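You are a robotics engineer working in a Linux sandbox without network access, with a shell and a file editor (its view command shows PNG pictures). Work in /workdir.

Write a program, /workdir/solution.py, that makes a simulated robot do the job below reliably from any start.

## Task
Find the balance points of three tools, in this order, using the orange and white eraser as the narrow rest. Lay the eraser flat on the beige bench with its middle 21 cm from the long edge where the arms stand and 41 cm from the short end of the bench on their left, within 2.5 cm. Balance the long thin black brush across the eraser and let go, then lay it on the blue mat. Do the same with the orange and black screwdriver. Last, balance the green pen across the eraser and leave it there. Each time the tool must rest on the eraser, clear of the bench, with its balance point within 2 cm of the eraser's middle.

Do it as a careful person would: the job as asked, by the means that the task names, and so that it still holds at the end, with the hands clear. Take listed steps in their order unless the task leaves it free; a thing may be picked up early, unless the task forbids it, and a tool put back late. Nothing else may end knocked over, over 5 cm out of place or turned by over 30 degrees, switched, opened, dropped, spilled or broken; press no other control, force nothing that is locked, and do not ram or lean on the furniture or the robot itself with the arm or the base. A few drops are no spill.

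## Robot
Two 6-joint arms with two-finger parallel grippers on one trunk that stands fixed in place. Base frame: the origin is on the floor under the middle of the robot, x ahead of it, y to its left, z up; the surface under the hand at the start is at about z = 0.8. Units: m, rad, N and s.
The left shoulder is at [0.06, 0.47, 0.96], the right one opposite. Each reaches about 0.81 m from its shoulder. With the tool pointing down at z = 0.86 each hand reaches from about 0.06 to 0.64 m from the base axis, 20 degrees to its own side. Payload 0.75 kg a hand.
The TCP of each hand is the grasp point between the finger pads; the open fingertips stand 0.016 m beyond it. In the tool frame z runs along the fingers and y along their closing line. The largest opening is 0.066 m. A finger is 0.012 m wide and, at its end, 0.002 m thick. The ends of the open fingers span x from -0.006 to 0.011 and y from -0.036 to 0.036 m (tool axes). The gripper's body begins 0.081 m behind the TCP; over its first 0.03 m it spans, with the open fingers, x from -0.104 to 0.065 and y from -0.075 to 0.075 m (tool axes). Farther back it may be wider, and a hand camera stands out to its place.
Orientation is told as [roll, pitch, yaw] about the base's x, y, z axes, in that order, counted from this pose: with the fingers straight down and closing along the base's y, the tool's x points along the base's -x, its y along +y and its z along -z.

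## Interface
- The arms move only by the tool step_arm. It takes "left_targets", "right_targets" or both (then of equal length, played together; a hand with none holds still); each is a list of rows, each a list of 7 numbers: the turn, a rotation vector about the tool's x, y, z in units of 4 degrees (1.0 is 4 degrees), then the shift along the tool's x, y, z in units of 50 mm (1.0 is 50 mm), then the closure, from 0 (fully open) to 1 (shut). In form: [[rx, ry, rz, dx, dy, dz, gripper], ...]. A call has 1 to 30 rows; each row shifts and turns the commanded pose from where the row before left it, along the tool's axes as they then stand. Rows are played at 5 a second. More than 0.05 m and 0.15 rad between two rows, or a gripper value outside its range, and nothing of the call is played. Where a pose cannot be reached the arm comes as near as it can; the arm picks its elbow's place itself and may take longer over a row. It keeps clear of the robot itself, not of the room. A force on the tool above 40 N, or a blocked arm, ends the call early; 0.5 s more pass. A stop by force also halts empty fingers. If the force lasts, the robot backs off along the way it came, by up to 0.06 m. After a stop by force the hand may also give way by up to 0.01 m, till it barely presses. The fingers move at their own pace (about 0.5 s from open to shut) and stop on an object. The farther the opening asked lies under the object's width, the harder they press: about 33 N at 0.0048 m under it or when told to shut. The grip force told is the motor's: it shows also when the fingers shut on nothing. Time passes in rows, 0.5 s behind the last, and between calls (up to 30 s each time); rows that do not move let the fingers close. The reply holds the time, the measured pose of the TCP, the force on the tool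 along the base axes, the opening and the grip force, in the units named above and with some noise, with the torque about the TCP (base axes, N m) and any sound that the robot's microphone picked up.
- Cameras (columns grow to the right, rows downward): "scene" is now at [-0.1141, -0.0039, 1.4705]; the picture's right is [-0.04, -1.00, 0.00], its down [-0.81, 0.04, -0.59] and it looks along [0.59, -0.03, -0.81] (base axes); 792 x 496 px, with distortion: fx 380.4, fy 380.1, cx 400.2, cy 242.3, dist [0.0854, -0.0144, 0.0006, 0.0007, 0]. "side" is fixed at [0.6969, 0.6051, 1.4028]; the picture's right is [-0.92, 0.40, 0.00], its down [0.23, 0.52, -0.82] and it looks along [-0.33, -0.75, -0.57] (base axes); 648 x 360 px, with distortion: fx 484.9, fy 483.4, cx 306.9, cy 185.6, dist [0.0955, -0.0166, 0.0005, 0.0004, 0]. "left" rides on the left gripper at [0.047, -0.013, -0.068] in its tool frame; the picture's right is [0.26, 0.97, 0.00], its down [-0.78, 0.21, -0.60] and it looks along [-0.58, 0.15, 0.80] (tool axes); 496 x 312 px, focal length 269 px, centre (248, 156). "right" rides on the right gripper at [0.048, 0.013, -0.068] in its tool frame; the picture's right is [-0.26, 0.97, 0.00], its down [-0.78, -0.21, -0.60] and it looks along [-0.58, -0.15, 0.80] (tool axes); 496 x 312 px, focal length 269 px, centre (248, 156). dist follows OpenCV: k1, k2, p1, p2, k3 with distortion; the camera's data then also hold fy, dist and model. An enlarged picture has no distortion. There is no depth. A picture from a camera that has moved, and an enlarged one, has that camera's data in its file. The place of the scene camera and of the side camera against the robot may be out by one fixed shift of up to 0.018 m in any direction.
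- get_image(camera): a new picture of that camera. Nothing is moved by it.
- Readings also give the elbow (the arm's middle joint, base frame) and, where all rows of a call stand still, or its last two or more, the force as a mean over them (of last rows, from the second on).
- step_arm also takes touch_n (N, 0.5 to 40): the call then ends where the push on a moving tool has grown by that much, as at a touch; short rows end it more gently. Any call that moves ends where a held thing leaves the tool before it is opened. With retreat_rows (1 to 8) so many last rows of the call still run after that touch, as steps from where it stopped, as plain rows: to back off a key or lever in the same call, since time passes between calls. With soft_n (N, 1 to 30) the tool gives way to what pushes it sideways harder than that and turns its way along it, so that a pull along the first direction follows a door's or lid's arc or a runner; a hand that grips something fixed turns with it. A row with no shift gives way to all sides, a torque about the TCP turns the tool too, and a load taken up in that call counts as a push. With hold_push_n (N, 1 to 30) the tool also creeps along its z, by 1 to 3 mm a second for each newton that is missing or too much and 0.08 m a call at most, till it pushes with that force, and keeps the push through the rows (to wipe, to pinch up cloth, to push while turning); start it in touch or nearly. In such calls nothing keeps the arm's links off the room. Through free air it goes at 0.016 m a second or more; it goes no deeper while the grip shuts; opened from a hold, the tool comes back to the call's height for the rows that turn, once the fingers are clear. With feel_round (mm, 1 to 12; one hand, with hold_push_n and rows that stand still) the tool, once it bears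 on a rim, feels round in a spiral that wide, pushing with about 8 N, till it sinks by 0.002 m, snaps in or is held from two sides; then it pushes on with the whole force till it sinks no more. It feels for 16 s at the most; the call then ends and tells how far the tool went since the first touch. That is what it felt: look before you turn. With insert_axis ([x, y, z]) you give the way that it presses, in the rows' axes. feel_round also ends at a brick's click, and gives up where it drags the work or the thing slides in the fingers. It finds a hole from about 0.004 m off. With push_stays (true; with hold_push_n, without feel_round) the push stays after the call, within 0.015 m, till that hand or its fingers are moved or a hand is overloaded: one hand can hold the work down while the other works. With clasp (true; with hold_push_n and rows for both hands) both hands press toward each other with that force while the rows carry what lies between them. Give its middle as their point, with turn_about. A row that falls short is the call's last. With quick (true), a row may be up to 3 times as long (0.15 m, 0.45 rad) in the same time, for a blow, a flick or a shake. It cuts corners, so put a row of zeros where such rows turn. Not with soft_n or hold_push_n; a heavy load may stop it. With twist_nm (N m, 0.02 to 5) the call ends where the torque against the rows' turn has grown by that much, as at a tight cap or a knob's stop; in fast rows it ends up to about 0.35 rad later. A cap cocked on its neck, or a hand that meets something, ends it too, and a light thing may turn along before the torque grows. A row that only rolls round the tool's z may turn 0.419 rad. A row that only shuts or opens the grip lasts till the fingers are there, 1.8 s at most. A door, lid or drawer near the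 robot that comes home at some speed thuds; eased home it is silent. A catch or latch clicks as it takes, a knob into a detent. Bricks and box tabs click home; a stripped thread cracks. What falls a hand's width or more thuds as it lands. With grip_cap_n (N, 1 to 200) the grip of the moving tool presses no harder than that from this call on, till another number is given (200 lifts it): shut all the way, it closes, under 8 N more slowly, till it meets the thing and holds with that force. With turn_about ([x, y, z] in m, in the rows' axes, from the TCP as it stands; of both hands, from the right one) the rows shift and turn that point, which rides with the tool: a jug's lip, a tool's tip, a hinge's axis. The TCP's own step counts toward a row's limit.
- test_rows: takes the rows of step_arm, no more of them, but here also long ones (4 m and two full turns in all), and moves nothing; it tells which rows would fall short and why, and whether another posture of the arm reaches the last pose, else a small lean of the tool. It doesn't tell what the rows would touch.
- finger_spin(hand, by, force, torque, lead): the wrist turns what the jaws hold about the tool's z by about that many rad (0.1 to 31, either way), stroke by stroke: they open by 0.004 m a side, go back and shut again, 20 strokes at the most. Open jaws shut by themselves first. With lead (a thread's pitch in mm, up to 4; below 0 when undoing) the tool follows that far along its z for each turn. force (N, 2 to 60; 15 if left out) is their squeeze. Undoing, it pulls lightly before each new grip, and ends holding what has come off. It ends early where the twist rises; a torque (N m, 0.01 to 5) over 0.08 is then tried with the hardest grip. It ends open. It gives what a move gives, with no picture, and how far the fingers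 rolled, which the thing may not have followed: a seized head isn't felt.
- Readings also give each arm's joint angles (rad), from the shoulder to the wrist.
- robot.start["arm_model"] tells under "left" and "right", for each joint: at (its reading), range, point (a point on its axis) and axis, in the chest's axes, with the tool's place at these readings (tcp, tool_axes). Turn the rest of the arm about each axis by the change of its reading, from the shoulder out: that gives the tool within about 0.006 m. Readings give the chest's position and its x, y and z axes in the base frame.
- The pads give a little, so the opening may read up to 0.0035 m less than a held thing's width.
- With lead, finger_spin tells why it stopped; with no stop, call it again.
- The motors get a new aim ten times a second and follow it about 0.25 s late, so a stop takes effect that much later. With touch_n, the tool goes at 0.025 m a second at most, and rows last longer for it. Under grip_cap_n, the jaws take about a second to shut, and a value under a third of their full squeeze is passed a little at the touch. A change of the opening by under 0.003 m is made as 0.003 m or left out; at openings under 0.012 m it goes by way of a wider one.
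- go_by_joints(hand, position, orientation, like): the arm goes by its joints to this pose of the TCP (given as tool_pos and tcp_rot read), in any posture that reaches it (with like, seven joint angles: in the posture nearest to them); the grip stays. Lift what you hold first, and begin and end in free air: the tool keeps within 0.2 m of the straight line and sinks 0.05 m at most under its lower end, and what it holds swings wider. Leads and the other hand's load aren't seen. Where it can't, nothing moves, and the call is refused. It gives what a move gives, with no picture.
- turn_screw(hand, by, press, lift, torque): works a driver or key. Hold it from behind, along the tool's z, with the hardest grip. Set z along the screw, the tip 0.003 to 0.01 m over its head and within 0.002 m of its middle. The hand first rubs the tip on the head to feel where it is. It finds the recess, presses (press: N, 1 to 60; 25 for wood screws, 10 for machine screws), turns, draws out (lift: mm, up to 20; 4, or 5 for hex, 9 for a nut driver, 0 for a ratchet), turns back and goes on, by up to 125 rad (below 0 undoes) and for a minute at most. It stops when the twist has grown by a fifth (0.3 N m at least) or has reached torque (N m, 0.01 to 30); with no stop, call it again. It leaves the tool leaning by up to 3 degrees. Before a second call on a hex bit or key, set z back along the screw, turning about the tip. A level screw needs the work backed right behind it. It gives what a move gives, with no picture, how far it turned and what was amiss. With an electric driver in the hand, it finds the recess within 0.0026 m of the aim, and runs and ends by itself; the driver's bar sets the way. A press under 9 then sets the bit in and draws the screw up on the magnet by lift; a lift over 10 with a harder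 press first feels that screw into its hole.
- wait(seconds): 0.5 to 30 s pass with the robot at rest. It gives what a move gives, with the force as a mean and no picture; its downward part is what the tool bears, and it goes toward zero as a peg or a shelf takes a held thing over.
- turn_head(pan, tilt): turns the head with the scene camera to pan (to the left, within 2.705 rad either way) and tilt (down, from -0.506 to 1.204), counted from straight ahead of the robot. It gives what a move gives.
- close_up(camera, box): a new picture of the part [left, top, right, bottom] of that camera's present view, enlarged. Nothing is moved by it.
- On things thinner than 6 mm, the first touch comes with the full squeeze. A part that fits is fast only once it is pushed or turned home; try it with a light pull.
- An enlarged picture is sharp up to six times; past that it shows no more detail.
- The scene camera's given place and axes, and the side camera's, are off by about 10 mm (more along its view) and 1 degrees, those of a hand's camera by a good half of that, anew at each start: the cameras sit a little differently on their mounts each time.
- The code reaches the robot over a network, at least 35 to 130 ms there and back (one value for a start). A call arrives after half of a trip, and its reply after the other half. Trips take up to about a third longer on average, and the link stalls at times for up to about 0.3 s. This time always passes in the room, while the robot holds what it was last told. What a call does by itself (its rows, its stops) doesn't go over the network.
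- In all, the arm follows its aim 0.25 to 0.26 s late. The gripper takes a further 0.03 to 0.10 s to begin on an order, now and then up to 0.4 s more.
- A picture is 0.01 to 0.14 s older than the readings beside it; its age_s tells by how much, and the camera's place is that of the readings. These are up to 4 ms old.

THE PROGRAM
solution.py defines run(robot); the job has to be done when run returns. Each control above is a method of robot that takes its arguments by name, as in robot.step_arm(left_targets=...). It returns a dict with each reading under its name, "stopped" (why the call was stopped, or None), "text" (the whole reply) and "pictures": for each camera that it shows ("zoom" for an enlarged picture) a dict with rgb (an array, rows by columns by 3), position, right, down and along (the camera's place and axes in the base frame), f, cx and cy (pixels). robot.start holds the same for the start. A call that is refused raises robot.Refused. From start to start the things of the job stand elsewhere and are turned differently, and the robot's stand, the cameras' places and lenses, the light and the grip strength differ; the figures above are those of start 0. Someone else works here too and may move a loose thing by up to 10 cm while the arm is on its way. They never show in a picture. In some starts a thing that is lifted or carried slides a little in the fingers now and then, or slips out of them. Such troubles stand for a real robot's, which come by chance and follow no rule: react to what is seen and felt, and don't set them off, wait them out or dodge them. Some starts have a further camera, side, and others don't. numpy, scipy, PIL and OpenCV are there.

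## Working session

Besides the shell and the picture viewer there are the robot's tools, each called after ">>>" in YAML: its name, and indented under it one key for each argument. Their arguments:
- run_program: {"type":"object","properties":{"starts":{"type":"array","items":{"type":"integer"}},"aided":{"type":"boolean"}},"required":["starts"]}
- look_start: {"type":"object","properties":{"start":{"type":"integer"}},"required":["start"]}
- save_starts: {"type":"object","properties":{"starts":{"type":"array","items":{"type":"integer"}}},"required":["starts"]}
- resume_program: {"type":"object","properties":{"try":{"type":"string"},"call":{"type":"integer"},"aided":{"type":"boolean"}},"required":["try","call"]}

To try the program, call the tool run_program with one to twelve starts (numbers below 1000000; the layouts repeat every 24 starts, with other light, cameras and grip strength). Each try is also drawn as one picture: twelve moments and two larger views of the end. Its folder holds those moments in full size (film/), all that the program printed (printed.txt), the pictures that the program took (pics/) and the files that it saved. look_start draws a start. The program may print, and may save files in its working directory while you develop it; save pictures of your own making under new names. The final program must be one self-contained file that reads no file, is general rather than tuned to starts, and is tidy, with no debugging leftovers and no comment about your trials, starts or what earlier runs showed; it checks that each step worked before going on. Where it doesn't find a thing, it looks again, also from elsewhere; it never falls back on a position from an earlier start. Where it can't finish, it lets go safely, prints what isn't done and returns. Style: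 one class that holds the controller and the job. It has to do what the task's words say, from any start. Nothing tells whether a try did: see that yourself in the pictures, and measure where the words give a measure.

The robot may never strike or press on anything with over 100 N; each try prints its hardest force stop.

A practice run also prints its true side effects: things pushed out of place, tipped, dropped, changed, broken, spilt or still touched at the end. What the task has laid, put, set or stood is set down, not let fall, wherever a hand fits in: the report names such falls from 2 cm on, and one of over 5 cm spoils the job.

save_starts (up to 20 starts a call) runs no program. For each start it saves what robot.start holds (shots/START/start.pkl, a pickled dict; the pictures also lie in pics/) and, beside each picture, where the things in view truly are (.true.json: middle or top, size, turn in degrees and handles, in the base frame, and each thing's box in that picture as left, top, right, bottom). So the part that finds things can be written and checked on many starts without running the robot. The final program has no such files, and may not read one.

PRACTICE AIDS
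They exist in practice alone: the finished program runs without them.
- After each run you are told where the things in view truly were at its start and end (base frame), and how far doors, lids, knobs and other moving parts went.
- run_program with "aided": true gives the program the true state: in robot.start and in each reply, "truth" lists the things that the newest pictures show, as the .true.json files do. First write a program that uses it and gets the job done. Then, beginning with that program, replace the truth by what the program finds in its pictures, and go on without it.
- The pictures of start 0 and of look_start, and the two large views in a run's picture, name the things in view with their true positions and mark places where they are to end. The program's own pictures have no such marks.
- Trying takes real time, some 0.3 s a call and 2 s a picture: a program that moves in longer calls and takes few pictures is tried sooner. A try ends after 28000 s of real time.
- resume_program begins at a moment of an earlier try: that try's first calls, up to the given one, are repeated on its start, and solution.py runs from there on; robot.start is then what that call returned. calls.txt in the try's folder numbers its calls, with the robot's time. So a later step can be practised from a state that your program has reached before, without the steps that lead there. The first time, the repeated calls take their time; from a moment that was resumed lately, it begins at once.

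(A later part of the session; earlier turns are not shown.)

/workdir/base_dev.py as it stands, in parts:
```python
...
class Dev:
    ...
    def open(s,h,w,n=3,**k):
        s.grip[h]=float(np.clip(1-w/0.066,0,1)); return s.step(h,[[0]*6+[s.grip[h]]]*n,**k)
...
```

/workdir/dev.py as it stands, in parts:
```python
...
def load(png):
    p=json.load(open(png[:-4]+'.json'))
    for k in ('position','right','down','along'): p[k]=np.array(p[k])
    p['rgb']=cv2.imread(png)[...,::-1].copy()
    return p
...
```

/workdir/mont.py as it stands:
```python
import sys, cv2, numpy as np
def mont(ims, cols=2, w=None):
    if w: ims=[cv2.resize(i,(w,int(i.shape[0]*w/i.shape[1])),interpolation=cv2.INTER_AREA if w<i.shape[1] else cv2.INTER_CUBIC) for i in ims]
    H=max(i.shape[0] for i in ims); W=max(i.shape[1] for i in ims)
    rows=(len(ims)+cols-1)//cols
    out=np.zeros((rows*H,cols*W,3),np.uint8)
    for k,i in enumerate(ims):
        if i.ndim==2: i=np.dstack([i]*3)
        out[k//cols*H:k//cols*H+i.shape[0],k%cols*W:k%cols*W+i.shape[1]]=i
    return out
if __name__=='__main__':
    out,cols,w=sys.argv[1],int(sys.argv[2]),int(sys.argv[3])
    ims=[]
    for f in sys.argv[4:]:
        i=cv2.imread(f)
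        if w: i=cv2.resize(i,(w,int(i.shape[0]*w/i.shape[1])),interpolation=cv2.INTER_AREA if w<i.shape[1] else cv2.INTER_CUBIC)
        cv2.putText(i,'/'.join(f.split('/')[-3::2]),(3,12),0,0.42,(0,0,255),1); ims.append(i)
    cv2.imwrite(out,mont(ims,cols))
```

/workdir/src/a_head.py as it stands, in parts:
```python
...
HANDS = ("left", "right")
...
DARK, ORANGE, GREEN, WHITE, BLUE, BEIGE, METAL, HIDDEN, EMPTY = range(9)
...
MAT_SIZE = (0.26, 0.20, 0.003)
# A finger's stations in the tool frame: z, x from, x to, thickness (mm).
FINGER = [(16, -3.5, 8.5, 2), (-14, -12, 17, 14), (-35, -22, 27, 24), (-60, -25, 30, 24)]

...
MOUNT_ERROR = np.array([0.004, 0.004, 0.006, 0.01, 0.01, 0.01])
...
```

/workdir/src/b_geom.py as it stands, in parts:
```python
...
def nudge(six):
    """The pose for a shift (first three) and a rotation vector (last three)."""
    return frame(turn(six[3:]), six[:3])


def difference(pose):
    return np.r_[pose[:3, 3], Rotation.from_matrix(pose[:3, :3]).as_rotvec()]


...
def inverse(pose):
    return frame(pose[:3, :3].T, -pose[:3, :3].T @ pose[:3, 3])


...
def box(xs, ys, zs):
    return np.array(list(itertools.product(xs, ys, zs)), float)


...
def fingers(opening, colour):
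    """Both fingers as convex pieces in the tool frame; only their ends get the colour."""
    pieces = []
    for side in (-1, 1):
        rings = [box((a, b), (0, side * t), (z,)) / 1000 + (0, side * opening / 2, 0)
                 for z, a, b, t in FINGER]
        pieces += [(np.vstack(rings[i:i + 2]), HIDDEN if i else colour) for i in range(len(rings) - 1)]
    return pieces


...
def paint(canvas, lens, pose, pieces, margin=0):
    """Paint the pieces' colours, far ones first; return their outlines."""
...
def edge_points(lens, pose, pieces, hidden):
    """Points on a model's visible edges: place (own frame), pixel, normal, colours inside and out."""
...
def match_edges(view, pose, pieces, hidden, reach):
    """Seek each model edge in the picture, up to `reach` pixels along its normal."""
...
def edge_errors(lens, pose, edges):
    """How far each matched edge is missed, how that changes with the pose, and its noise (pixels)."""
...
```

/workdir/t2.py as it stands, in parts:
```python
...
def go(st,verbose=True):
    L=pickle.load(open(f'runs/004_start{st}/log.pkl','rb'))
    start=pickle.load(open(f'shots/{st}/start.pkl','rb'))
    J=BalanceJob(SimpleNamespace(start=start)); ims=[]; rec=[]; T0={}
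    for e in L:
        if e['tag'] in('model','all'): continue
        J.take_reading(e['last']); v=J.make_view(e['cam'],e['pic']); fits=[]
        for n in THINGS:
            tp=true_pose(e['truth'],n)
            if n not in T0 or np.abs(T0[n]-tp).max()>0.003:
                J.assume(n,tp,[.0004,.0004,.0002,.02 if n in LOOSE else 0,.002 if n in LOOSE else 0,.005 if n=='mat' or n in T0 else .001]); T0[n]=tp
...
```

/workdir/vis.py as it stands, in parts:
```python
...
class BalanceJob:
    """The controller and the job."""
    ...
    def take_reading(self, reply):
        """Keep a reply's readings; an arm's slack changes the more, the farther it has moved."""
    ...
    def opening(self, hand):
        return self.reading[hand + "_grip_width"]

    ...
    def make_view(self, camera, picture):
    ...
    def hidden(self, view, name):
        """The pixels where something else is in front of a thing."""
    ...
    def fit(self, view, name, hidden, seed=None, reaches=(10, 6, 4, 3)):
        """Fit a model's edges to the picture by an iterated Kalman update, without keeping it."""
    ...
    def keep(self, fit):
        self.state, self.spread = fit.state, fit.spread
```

```bash
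cd /workdir && cat src/a_head.py src/b_geom.py src/c_est.py > vis.py && python3 t2.py 0 2 7 9 11 14 18 2>&1 | tail -70; cat shots/0/pics/000_scene.true.json | head -120
```

```text
0 eraser scene  brush: 132/132 m1 erase: 121/151 m1 bench: 89/90 m4 
1 brush scene  brush: 268/269 m1 erase: 64/64 m0 
2 screwdrive scene  screw: 182/402 m11 REJ bench: 144/145 m1 
3 pen scene  pen: 180/205 m11 mat: 40/46 m7 
4 mat scene  pen: 58/61 m3 mat: 180/182 m8 
5 corner scene  screw: 131/241 m7 brush: 142/144 m0 erase: 70/89 m1 mat: 46/47 m1 bench: 132/133 m1 
6 front scene  pen: 94/106 m0 brush: 120/122 m0 erase: 72/92 m0 mat: 40/40 m1 bench: 86/92 m0 
7 finger 0.0 right  right: 76/132 m6 [0. 0. 0. 0. 0. 0.]
8 finger 0.0 right  right: 77/120 m2 [0. 0. 0. 0. 0. 0.]
9 finger 0.0 right  right: 64/92 m6 [ 0.  0.  0.  0. -0.  0.]
10 finger 0.0 right  right: 56/71 m3 [-0.  0.  0. -0. -0.  0.]
11 finger 0.0 right  right: 39/40 m2 [-0.  0. -0. -0. -0. -0.]
12 view pen right  pen: 86/92 m2 [-0.1  0.   0.1  0.  -0.   0.1]
13 view pen right  pen: 134/143 m1 mat: 23/25 m1 REJ [-0.2  0.7 -0.1  0.   0.   0.1]
14 view pen right  pen: 168/179 m6 brush: 91/94 m19 [ 0.6 -0.3  1.1 -0.9 -0.8 -0.1]
15 view pen right  pen: 101/108 m4 [-0.8  1.4 -0.7  0.3  0.2  0.2]
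16 view pen right  pen: 61/66 m4 mat: 50/50 m1 [ 0.5 -1.7  0.7 -0.4  0.  -0.2]
17 view erase right  brush: 101/103 m11 erase: 69/71 m0 mat: 49/51 m5 [-0.   3.4  0.7  0.5  1.  -0.2]
18 view erase right  brush: 113/118 m3 erase: 92/120 m1 bench: 51/51 m2 [-0.4  2.9  0.1  0.3  0.8 -0.2]
19 view erase right  brush: 103/107 m4 erase: 96/127 m0 [ 0.7  0.6  1.3  0.1 -0.4  0.3]
20 view erase right  brush: 102/105 m4 erase: 75/76 m0 [-0.6  2.2  0.   0.3  0.4 -0.1]
21 view erase right  screw: 70/108 m3 brush: 118/122 m4 [ 0.1  0.6  0.8 -0.3  0.1 -0.1]
22 view brush right  pen: 52/69 m2 brush: 94/94 m1 mat: 45/46 m2 [ 1.3  0.5 -0.4  0.3  0.6 -0.2]
23 view brush right  brush: 153/157 m1 [ 0.7  0.8 -0.7  0.2  0.3 -0.1]
24 view brush right  screw: 53/103 m3 brush: 203/206 m9 [ 2.8  0.3 -0.4 -0.4  0.3  0.2]
25 view brush right  pen: 36/47 m1 brush: 104/104 m0 mat: 50/51 m3 [ 1.   1.  -0.4  0.2  0.4 -0.2]
26 view brush right  brush: 67/67 m1 [ 0.2 -0.8  0.6 -0.2 -0.1 -0. ]
27 finger 0.0 left  left: 120/176 m9 [-0.  0. -0. -0.  0.  0.]
28 finger 0.0 left  left: 109/170 m4 [-0. -0. -0. -0.  0. -0.]
29 finger 0.0 left  left: 79/147 m6 [ 0. -0. -0.  0.  0.  0.]
30 finger 0.0 left  left: 63/117 m7 [-0.  0. -0. -0.  0.  0.]
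31 finger 0.0 left  left: 43/57 m4 [-0.  0. -0. -0. -0.  0.]
32 view screw left  screw: 106/212 m1 REJ [-0.  0. -0. -0. -0.  0.]
33 view screw left  screw: 142/258 m3 [ 0.8 -0.   0.2 -0.   0.3 -0. ]
34 view screw left  screw: 144/254 m2 [ 1.2 -0.2  0.2 -0.   0.5 -0.1]
35 view screw left  screw: 173/248 m15 brush: 74/78 m16 erase: 37/56 m20 [ 0.4 -1.  -0.4  0.8 -0.8  0.1]
36 view screw left  screw: 118/197 m6 brush: 56/56 m2 mat: 35/44 m5 [-1.2  0.5 -0.2  0.7  0.1  0.5]
37 view brush left  pen: 30/52 m1 REJ mat: 64/65 m9 [ 0.7  0.7  2.   0.8  0.  -0. ]
38 view brush left  pen: 40/56 m0 brush: 88/88 m1 mat: 51/54 m3 [-0.1  0.7  2.2  0.9 -0.1 -0. ]
39 view erase left  pen: 52/63 m0 bench: none/44 [-0.2  0.6  0.6  0.5  0.   0.1]
40 view erase left  pen: 48/67 m0 erase: 46/46 m2 bench: 14/49 m0 REJ [ 1.1  0.5  0.6  0.3  0.  -0.1]
0 scene [20.1  4.9 12.2  0.1 -0.4  0.2]
0 left joints [ 0.8  0.4 -1.2 -2.5  1.8 -0.8] mount [ 4.1 -6.7 11.9 -1.7 -0.7 -0. ]
0 right joints [ 1.2 -0.1 -0.5 -1.6 -0.4 -4.9] mount [ 1.8 -4.8 -5.2 -1.1  0.8  0.1]
9.897589206695557
{"time_s": 0.0, "things": [{"name": "eraser", "centre": [0.277, -0.063, 0.806], "size": [0.062, 0.022, 0.012], "yaw": 180.0, "tilt": 0, "foot_top_z": [0.8, 0.812], "box": [407, 264, 421, 293]}, {"name": "test bench", "top": [0.61, -0.55, 0.8], "size": [0.78, 1.7], "yaw": 180.0}, {"name": "flux brush", "centre": [0.401, -0.018, 0.804], "size": [0.16, 0.017, 0.009], "yaw": 180.0, "tilt": 0, "foot_top_z": [0.8, 0.809], "box": [386, 202, 395, 261]}, {"name": "rework mat", "top": [0.662, -0.111, 0.802], "size": [0.24, 0.18], "yaw": 80.0}, {"name": "cross screwdriver", "centre": [0.321, 0.198, 0.815], "size": [0.204, 0.034, 0.031], "yaw": 180.0, "tilt": 0, "foot_top_z": [0.8, 0.831], "handles": [[0.378, 0.198, 0.815]], "box": [275, 219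, 297, 311]}, {"name": "pen", "centre": [0.441, -0.23, 0.805], "size": [0.142, 0.012, 0.01], "yaw": 180.0, "tilt": 0, "foot_top_z": [0.8, 0.81], "box": [477, 189, 491, 238]}, {"name": "rework mat", "centre": [0.662, -0.111, 0.801], "size": [0.26, 0.2, 0.003], "yaw": 80.0, "tilt": 0, "foot_top_z": [0.8, 0.803], "box": [367, 122, 475, 183]}]}
```

View /workdir/pics/a.png

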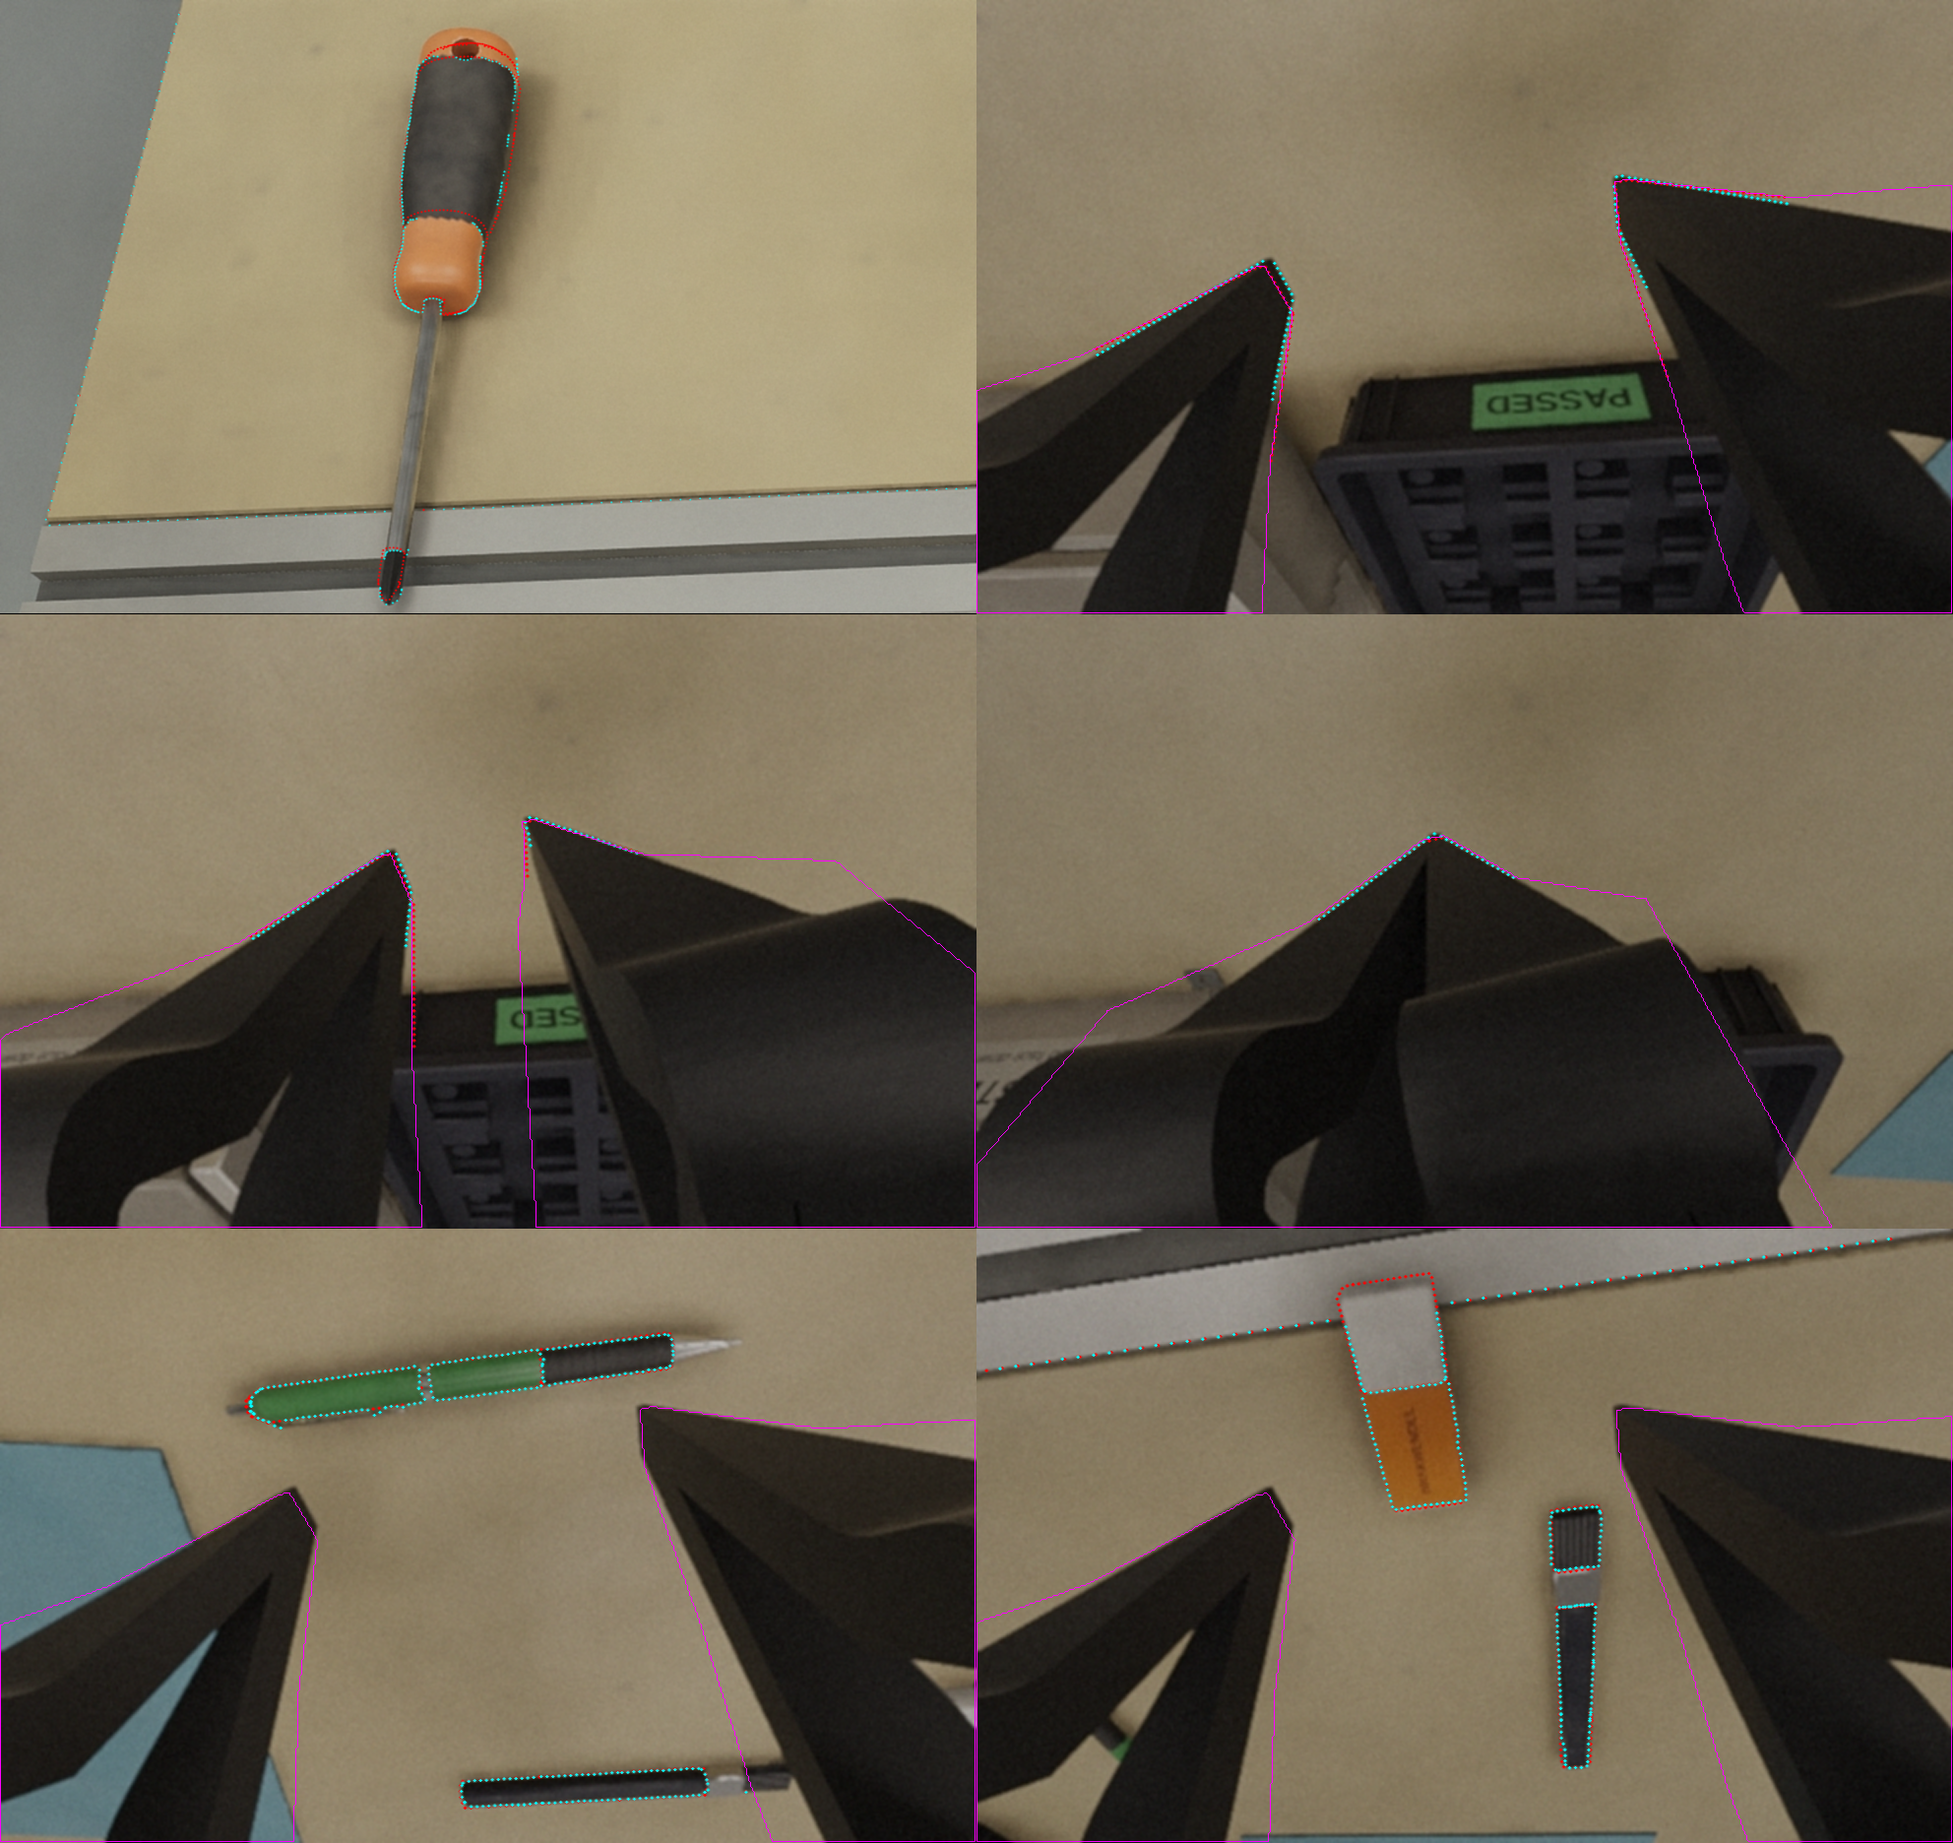

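View /workdir/start0/pics/000_scene.png

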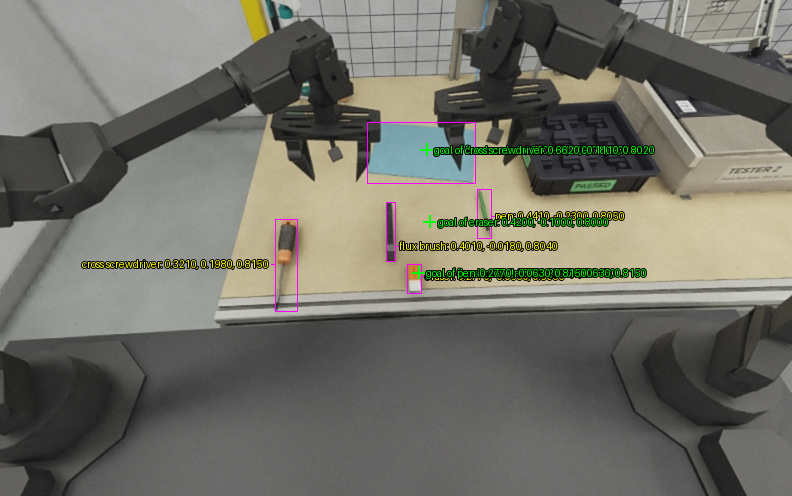

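```bash
cd /workdir && python3 - <<'E'
import re
s=open('src/a_head.py').read()
s=s.replace("""# A finger's stations in the tool frame: z, x from, x to, thickness (mm).
FINGER = [(16, -3.5, 8.5, 2), (-14, -12, 17, 14), (-35, -22, 27, 24), (-60, -25, 30, 24)]""",
"""# A shut finger's stations in the tool frame: z, x from, x to, y from, y to (mm).
FINGER = [(16, -3.5, 8.5, 0, 2), (-14, -12, 17, 1, 14), (-35, -22, 27, 0, 24), (-60, -25, 30, 0, 24)]""")
open('src/a_head.py','w').write(s)
s=open('src/b_geom.py').read()
s=s.replace("""        rings = [box((a, b), (0, side * t), (z,)) / 1000 + (0, side * opening / 2, 0)
                 for z, a, b, t in FINGER]""","""        rings = [(box((a, b), (c, d), (z,)) / 1000 + (0, opening / 2, 0)) * (1, side, 1)
                 for z, a, b, c, d in FINGER]""")
open('src/b_geom.py','w').write(s)
E
cat src/a_head.py src/b_geom.py src/c_est.py > vis.py
cat > t3.py <<'E'
from vis import *
import vis,pickle
from scipy.optimize import least_squares
from t2 import draw
from mont import mont
np.set_printoptions(precision=2,suppress=True,linewidth=200)
U=np.r_[[1000]*3,[57.3]*3]
D=[]
for st in (0,1,2,3,8,10):
    L=pickle.load(open(f'runs/004_start{st}/log.pkl','rb'))
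    start=pickle.load(open(f'shots/{st}/start.pkl','rb'))
    J=BalanceJob(SimpleNamespace(start=start))
    for h in HANDS:
        V=[]
        for e in L:
            if e['tag'].startswith('finger') and e['cam']==h:
                J.take_reading(e['last']); v=J.make_view(h,e['pic']); v.w=J.opening(h); V.append(v)
                f=J.fit(v,h,J.hidden(v,h),None,(40,20,10,5,3))
                if f and f.share>0.4: J.keep(f)
        D.append(dict(st=st,h=h,V=V,M=J.mounts[h],x=J.state[J.blocks[h,'mount']].copy()))
P=np.array([-3.5,8.5,0,2,-12,17,1,14.]); P0=P.copy(); PS=np.array([1,1,1,1,9,9,9,9.])
def setP(P): vis.FINGER[0]=(16,*P[:4]); vis.FINGER[1]=(-14,*P[4:])
for it in range(12):
    setP(P); n=8+6*len(D); H=np.zeros((n,n)); g=np.zeros(n); tot=[];cnt=0
    H[:8,:8]=np.diag(1/PS**2); g[:8]=(P0-P)/PS**2
    for k,d in enumerate(D):
        b=slice(8+6*k,14+6*k); H[b,b]+=np.diag(1/MOUNT_ERROR**2); g[b]-=d['x']/MOUNT_ERROR**2
        rel=lambda x: inverse(d['M']@nudge(x))
        pose=rel(d['x']); link=np.array([difference(inverse(pose)@rel(d['x']+1e-5*np.eye(6)[i]))/1e-5 for i in range(6)]).T
        for v in d['V']:
            e=match_edges(v,pose,fingers(v.w,DARK),np.zeros(v.rgb.shape[:2],bool),14 if it<6 else 4)
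            if len(e.points)<5: continue
            v.e=e; v.pose=pose
            m,S,noise=edge_errors(v.lens,pose,e); p=e.points*1000
            s=(16-p[:,2])/30; Q=np.outer(1-s,P[:4])+np.outer(s,P[4:]); side=np.sign(p[:,1])
            u=(p[:,0]-Q[:,0])/(Q[:,1]-Q[:,0]); w=(np.abs(p[:,1])-v.w*500-Q[:,2])/(Q[:,3]-Q[:,2])
            A=np.c_[S[:,0]*(1-u),S[:,0]*u,S[:,1]*side*(1-w),S[:,1]*side*w]/1000
            Jm=np.zeros((len(m),n)); Jm[:,:4]=A*(1-s)[:,None]; Jm[:,4:8]=A*s[:,None]; Jm[:,b]=S@link
            W=0.3/(0.25+(m/(3 if it<6 else 1.5))**2); H+=Jm.T*W@Jm; g+=Jm.T@(W*m); tot+=list(m); cnt+=e.sought
    dx=np.linalg.solve(H,g); P=P+dx[:8]
    for k,d in enumerate(D): d['x']=d['x']+dx[8+6*k:14+6*k]
    print(it,P,len(tot),cnt,np.percentile(np.abs(tot),[50,80,95]))
print(np.sqrt(np.diag(np.linalg.inv(H)))[:8])
for d in D: print(d['st'],d['h'],d['x']*U,[v.w for v in d['V']])
ims=[]
setP(P)
for d in D[:4]:
  for v in (d['V'][0],d['V'][2],d['V'][3]):
    im=cv2.resize(np.uint8(255*(v.rgb[...,::-1]/255)**.6),None,fx=2,fy=2,interpolation=cv2.INTER_CUBIC)
    _,px,_,_,_=edge_points(v.lens,v.pose,fingers(v.w,DARK),np.zeros(v.rgb.shape[:2],bool))
    for p in px: cv2.circle(im,tuple(np.int32((p*2+.5)*16)),16,(0,0,255),-1,cv2.LINE_AA,4)
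    for p in v.e.pixels: cv2.circle(im,tuple(np.int32((p*2+.5)*16)),16,(255,255,0),-1,cv2.LINE_AA,4)
    cv=np.full(v.rgb.shape[:2],EMPTY,np.uint8); paint(cv,v.lens,v.pose,fingers(v.w,DARK))
    c,_=cv2.findContours(np.uint8(cv!=EMPTY),cv2.RETR_LIST,cv2.CHAIN_APPROX_NONE); cv2.drawContours(im,[k*2 for k in c],-1,(255,0,255),1)
    ims.append(im)
cv2.imwrite('pics/a.png',mont(ims,3,660))
E
python3 t3.py
```

```text
0 [ -2.2    8.13   0.11   1.61 -12.91  14.53   2.66  13.75] 6483 6758 [1.33 3.33 6.05]
1 [ -2.01   8.     0.07   1.24 -12.14  14.58   2.71  13.12] 5583 5829 [0.75 1.28 2.12]
2 [ -1.99   7.98   0.06   1.27 -12.1   14.47   2.73  13.34] 5259 5509 [0.19 0.51 1.21]
3 [ -1.98   7.98   0.05   1.32 -12.11  14.43   2.74  13.49] 5261 5507 [0.15 0.41 1.29]
4 [ -1.97   7.98   0.05   1.32 -12.12  14.39   2.74  13.59] 5267 5514 [0.15 0.39 1.36]
5 [ -1.97   7.98   0.05   1.33 -12.13  14.38   2.75  13.64] 5276 5519 [0.15 0.39 1.44]
6 [ -1.96   7.97   0.05   1.45 -12.21  14.27   2.79  13.97] 5228 5530 [0.14 0.37 1.29]
7 [ -1.95   7.96   0.04   1.53 -12.27  14.2    2.81  14.21] 5260 5565 [0.13 0.33 1.42]
8 [ -1.95   7.96   0.04   1.53 -12.27  14.14   2.81  14.36] 5280 5584 [0.13 0.3  1.52]
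9 [ -1.95   7.96   0.04   1.53 -12.29  14.12   2.82  14.45] 5286 5597 [0.13 0.29 1.58]
10 [ -1.95   7.96   0.04   1.54 -12.28  14.12   2.82  14.47] 5295 5597 [0.13 0.29 1.58]
11 [ -1.95   7.96   0.04   1.55 -12.29  14.11   2.82  14.48] 5302 5601 [0.13 0.29 1.58]
[0.62 0.62 0.02 0.07 0.63 0.62 0.04 0.14]
0 left [ 4.11 -2.17  7.94 -0.15 -0.45  0.75] [0.0659, 0.0449, 0.025, 0.0121, 0.0]
0 right [ 1.92 -1.06 -6.55  0.04  0.85 -0.22] [0.0659, 0.0449, 0.025, 0.0121, 0.0]
1 left [ 2.51 -3.82  1.56  0.09  0.27  0.01] [0.066, 0.045, 0.0249, 0.012, 0.0]
1 right [-5.32 -0.56  3.97 -0.22  0.02  0.4 ] [0.066, 0.045, 0.0249, 0.012, 0.0]
2 left [-1.14  0.   -5.12  0.49 -0.67  0.34] [0.066, 0.0451, 0.025, 0.0121, 0.0]
2 right [-2.93  4.85 -9.74  0.03  0.84  0.08] [0.066, 0.0451, 0.025, 0.0121, 0.0]
3 left [-3.6   1.74  8.12 -0.15 -0.01  0.05] [0.066, 0.045, 0.025, 0.012, 0.0]
3 right [ 1.6   4.52 -3.43  0.17 -0.41  0.61] [0.066, 0.045, 0.025, 0.012, 0.0]
8 left [-1.41  3.19 -1.5   0.21 -0.25 -0.17] [0.0659, 0.045, 0.0248, 0.0119, 0.0]
8 right [-2.85  0.96 12.66 -0.19 -0.48 -0.21] [0.0659, 0.045, 0.0248, 0.0119, 0.0]
10 left [ 0.56  4.01 -1.7  -0.35  0.13 -0.29] [0.066, 0.0449, 0.0252, 0.0119, 0.0]
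10 right [-2.53  7.74  6.96  0.13 -0.03 -0.13] [0.066, 0.0449, 0.0252, 0.0119, 0.0]
```

View /workdir/pics/a.png

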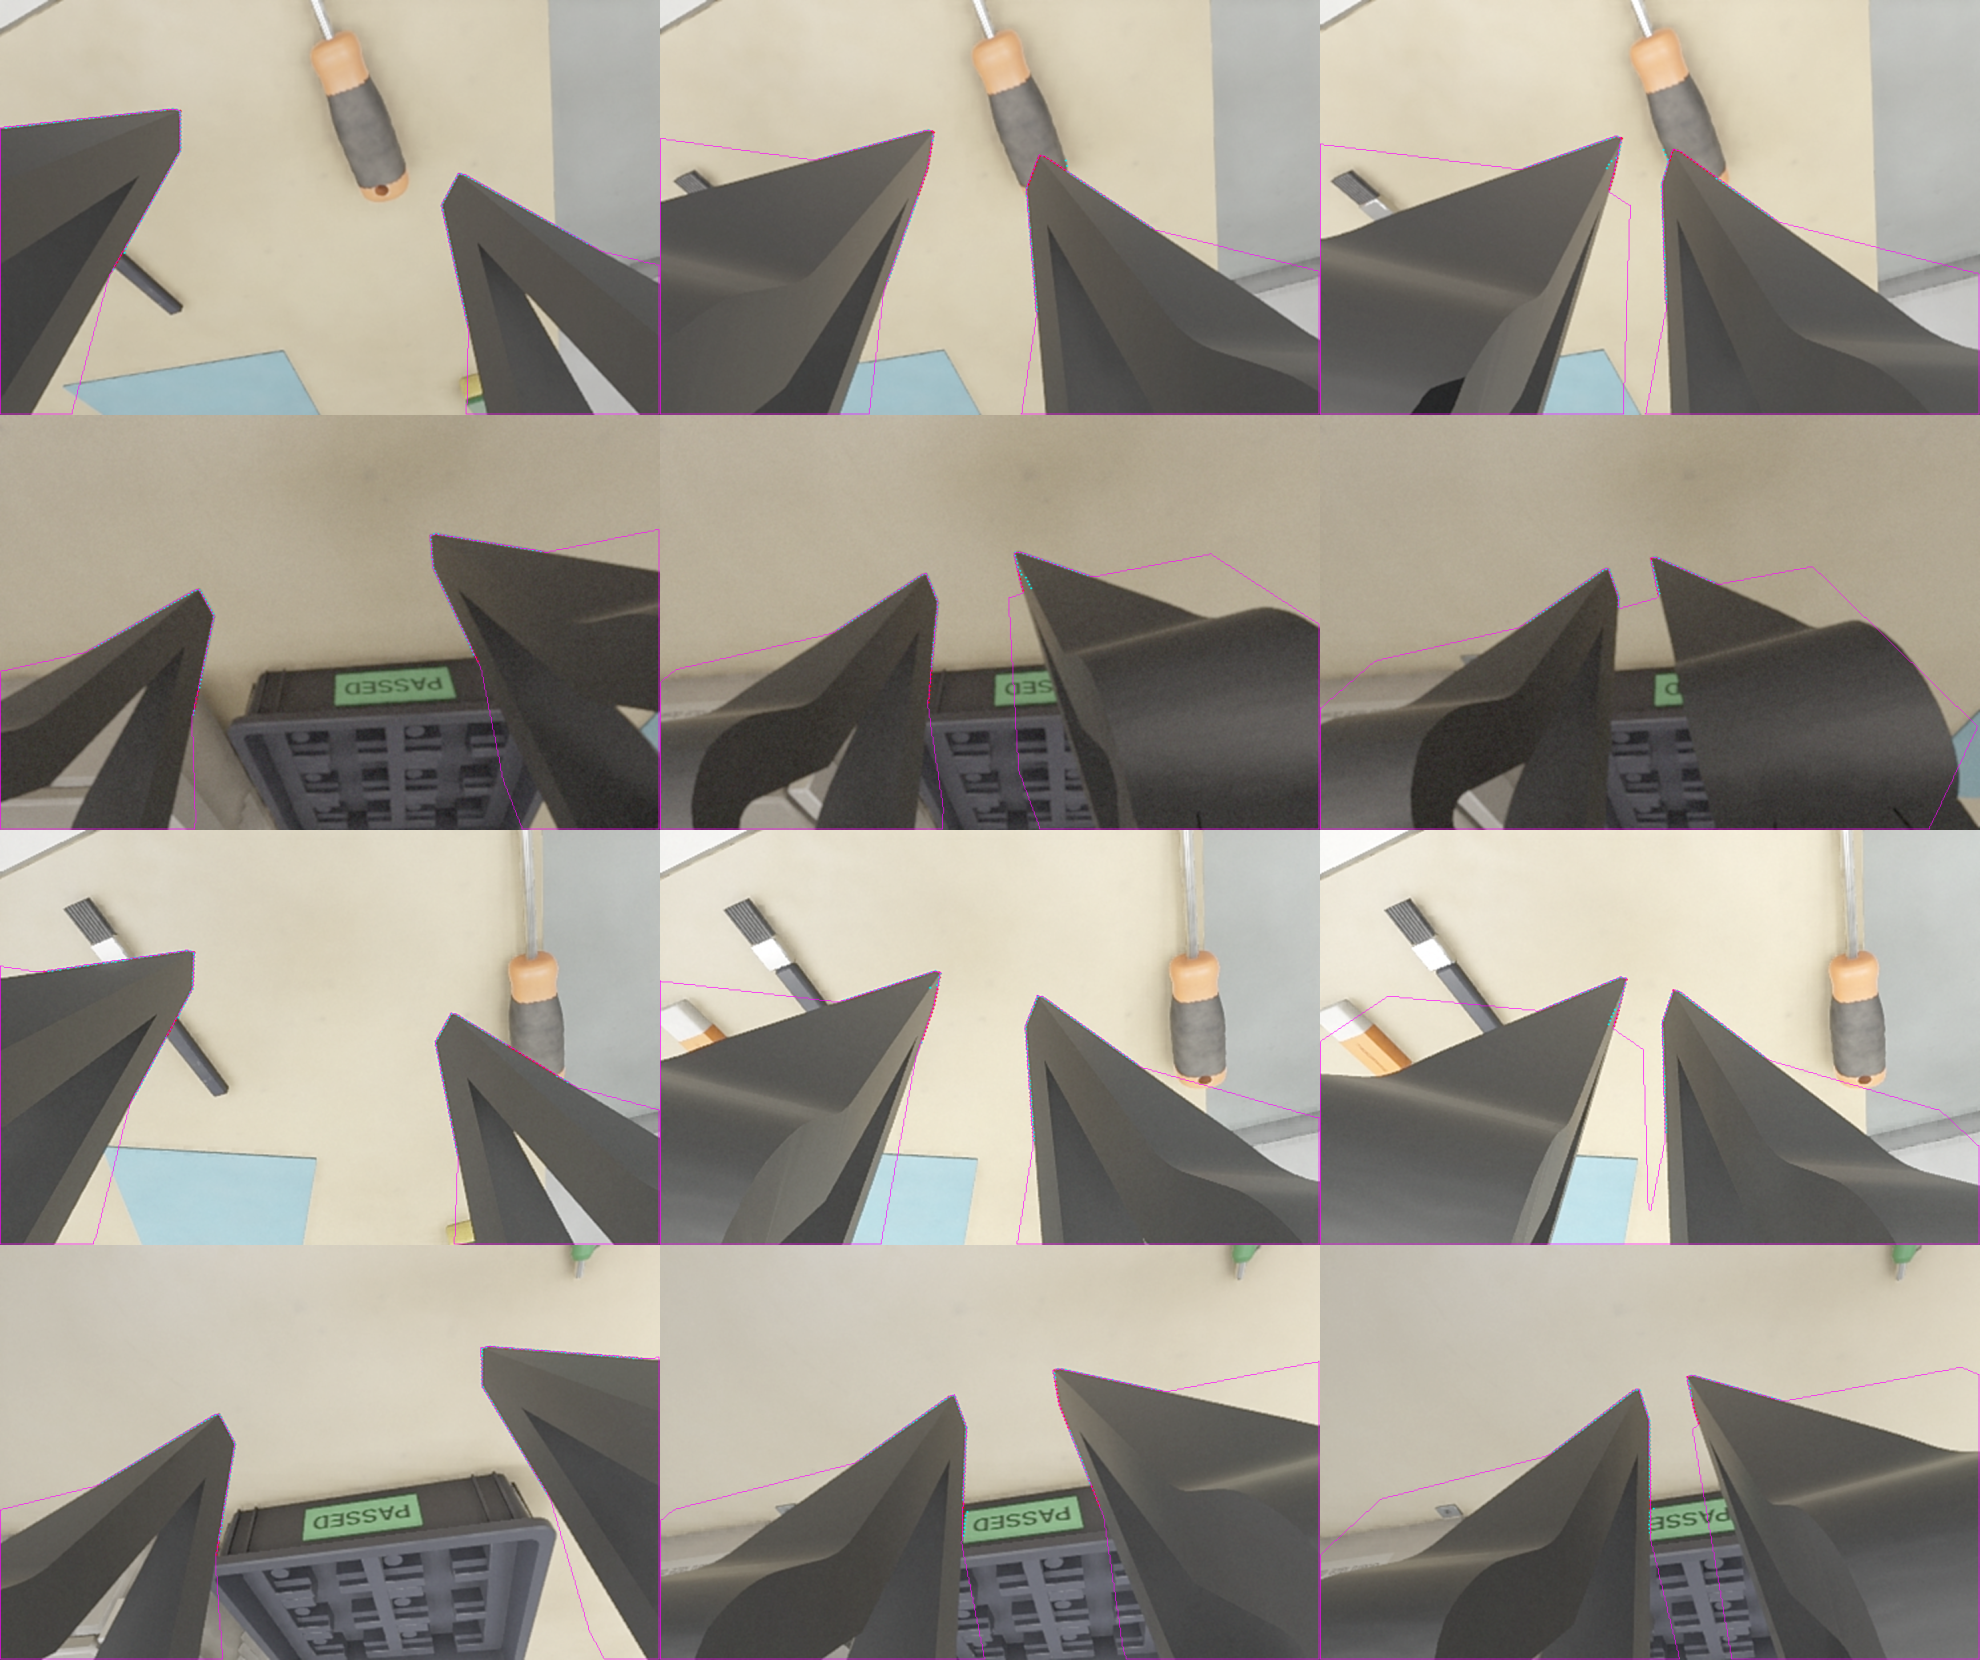

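```bash
cd /workdir && cat >> t3.py <<'E'
# upper mask
Vs=[v for d in D for v in d['V'][:4]]
for d in D:
    for v in d['V']: v.left=d['h']=='left'; v.dark=v.shares[DARK]>.5
def cost(Q):
    vis.FINGER[2:]=[(-30,*Q[:4]),(-42,*Q[4:8]),(-60,*Q[8:12])]; c=0
    for v in Vs:
        cv=np.full(v.rgb.shape[:2],EMPTY,np.uint8); paint(cv,v.lens,v.pose,fingers(v.w,DARK)); m=cv!=EMPTY
        c+=(m&~v.dark).sum()+(6 if v.left else 1.5)*(~m&v.dark).sum()
    return c
Q=np.array([-18,17.5,4,22,-22,24,5,26,-25,27,5,26.]); b=cost(Q)
for st in (2,2,1,1,.5,.5):
    for i in (1,2,3,5,6,7,9,10,11):
        for sg in (1,-1):
            while True:
                q=Q.copy(); q[i]+=sg*st; c=cost(q)
                if c<b-50: Q,b=q,c
                else: break
    print(Q,b)
cost(Q); ims=[]
for v in Vs[:36:3]:
    im=np.uint8(255*(v.rgb[...,::-1]/255)**.6).copy()
    cv=np.full(v.rgb.shape[:2],EMPTY,np.uint8); paint(cv,v.lens,v.pose,fingers(v.w,DARK))
    c,_=cv2.findContours(np.uint8(cv!=EMPTY),cv2.RETR_LIST,cv2.CHAIN_APPROX_NONE); cv2.drawContours(im,c,-1,(255,0,255),1); ims.append(im)
cv2.imwrite('pics/a.png',mont(ims,4,400))
E
python3 t3.py | tail -6
```

```text
[-18.   17.5   4.   22.  -22.   24.    5.   28.  -25.   27.    7.   28. ] 1120577.5
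[-18.   17.5   4.   22.  -22.   24.    5.   28.  -25.   27.    7.   28. ] 1120577.5
[-18.   17.5   4.   21.  -22.   23.    5.   29.  -25.   26.    7.   29. ] 1111506.0
[-18.   17.5   4.   21.  -22.   23.    5.   29.  -25.   25.    7.   29. ] 1111436.0
[-18.   17.5   4.5  21.  -22.   23.    5.   29.5 -25.   25.    7.5  29. ] 1110283.5
[-18.   17.5   4.5  21.  -22.   23.    5.   29.5 -25.   25.    7.5  29. ] 1110283.5
```

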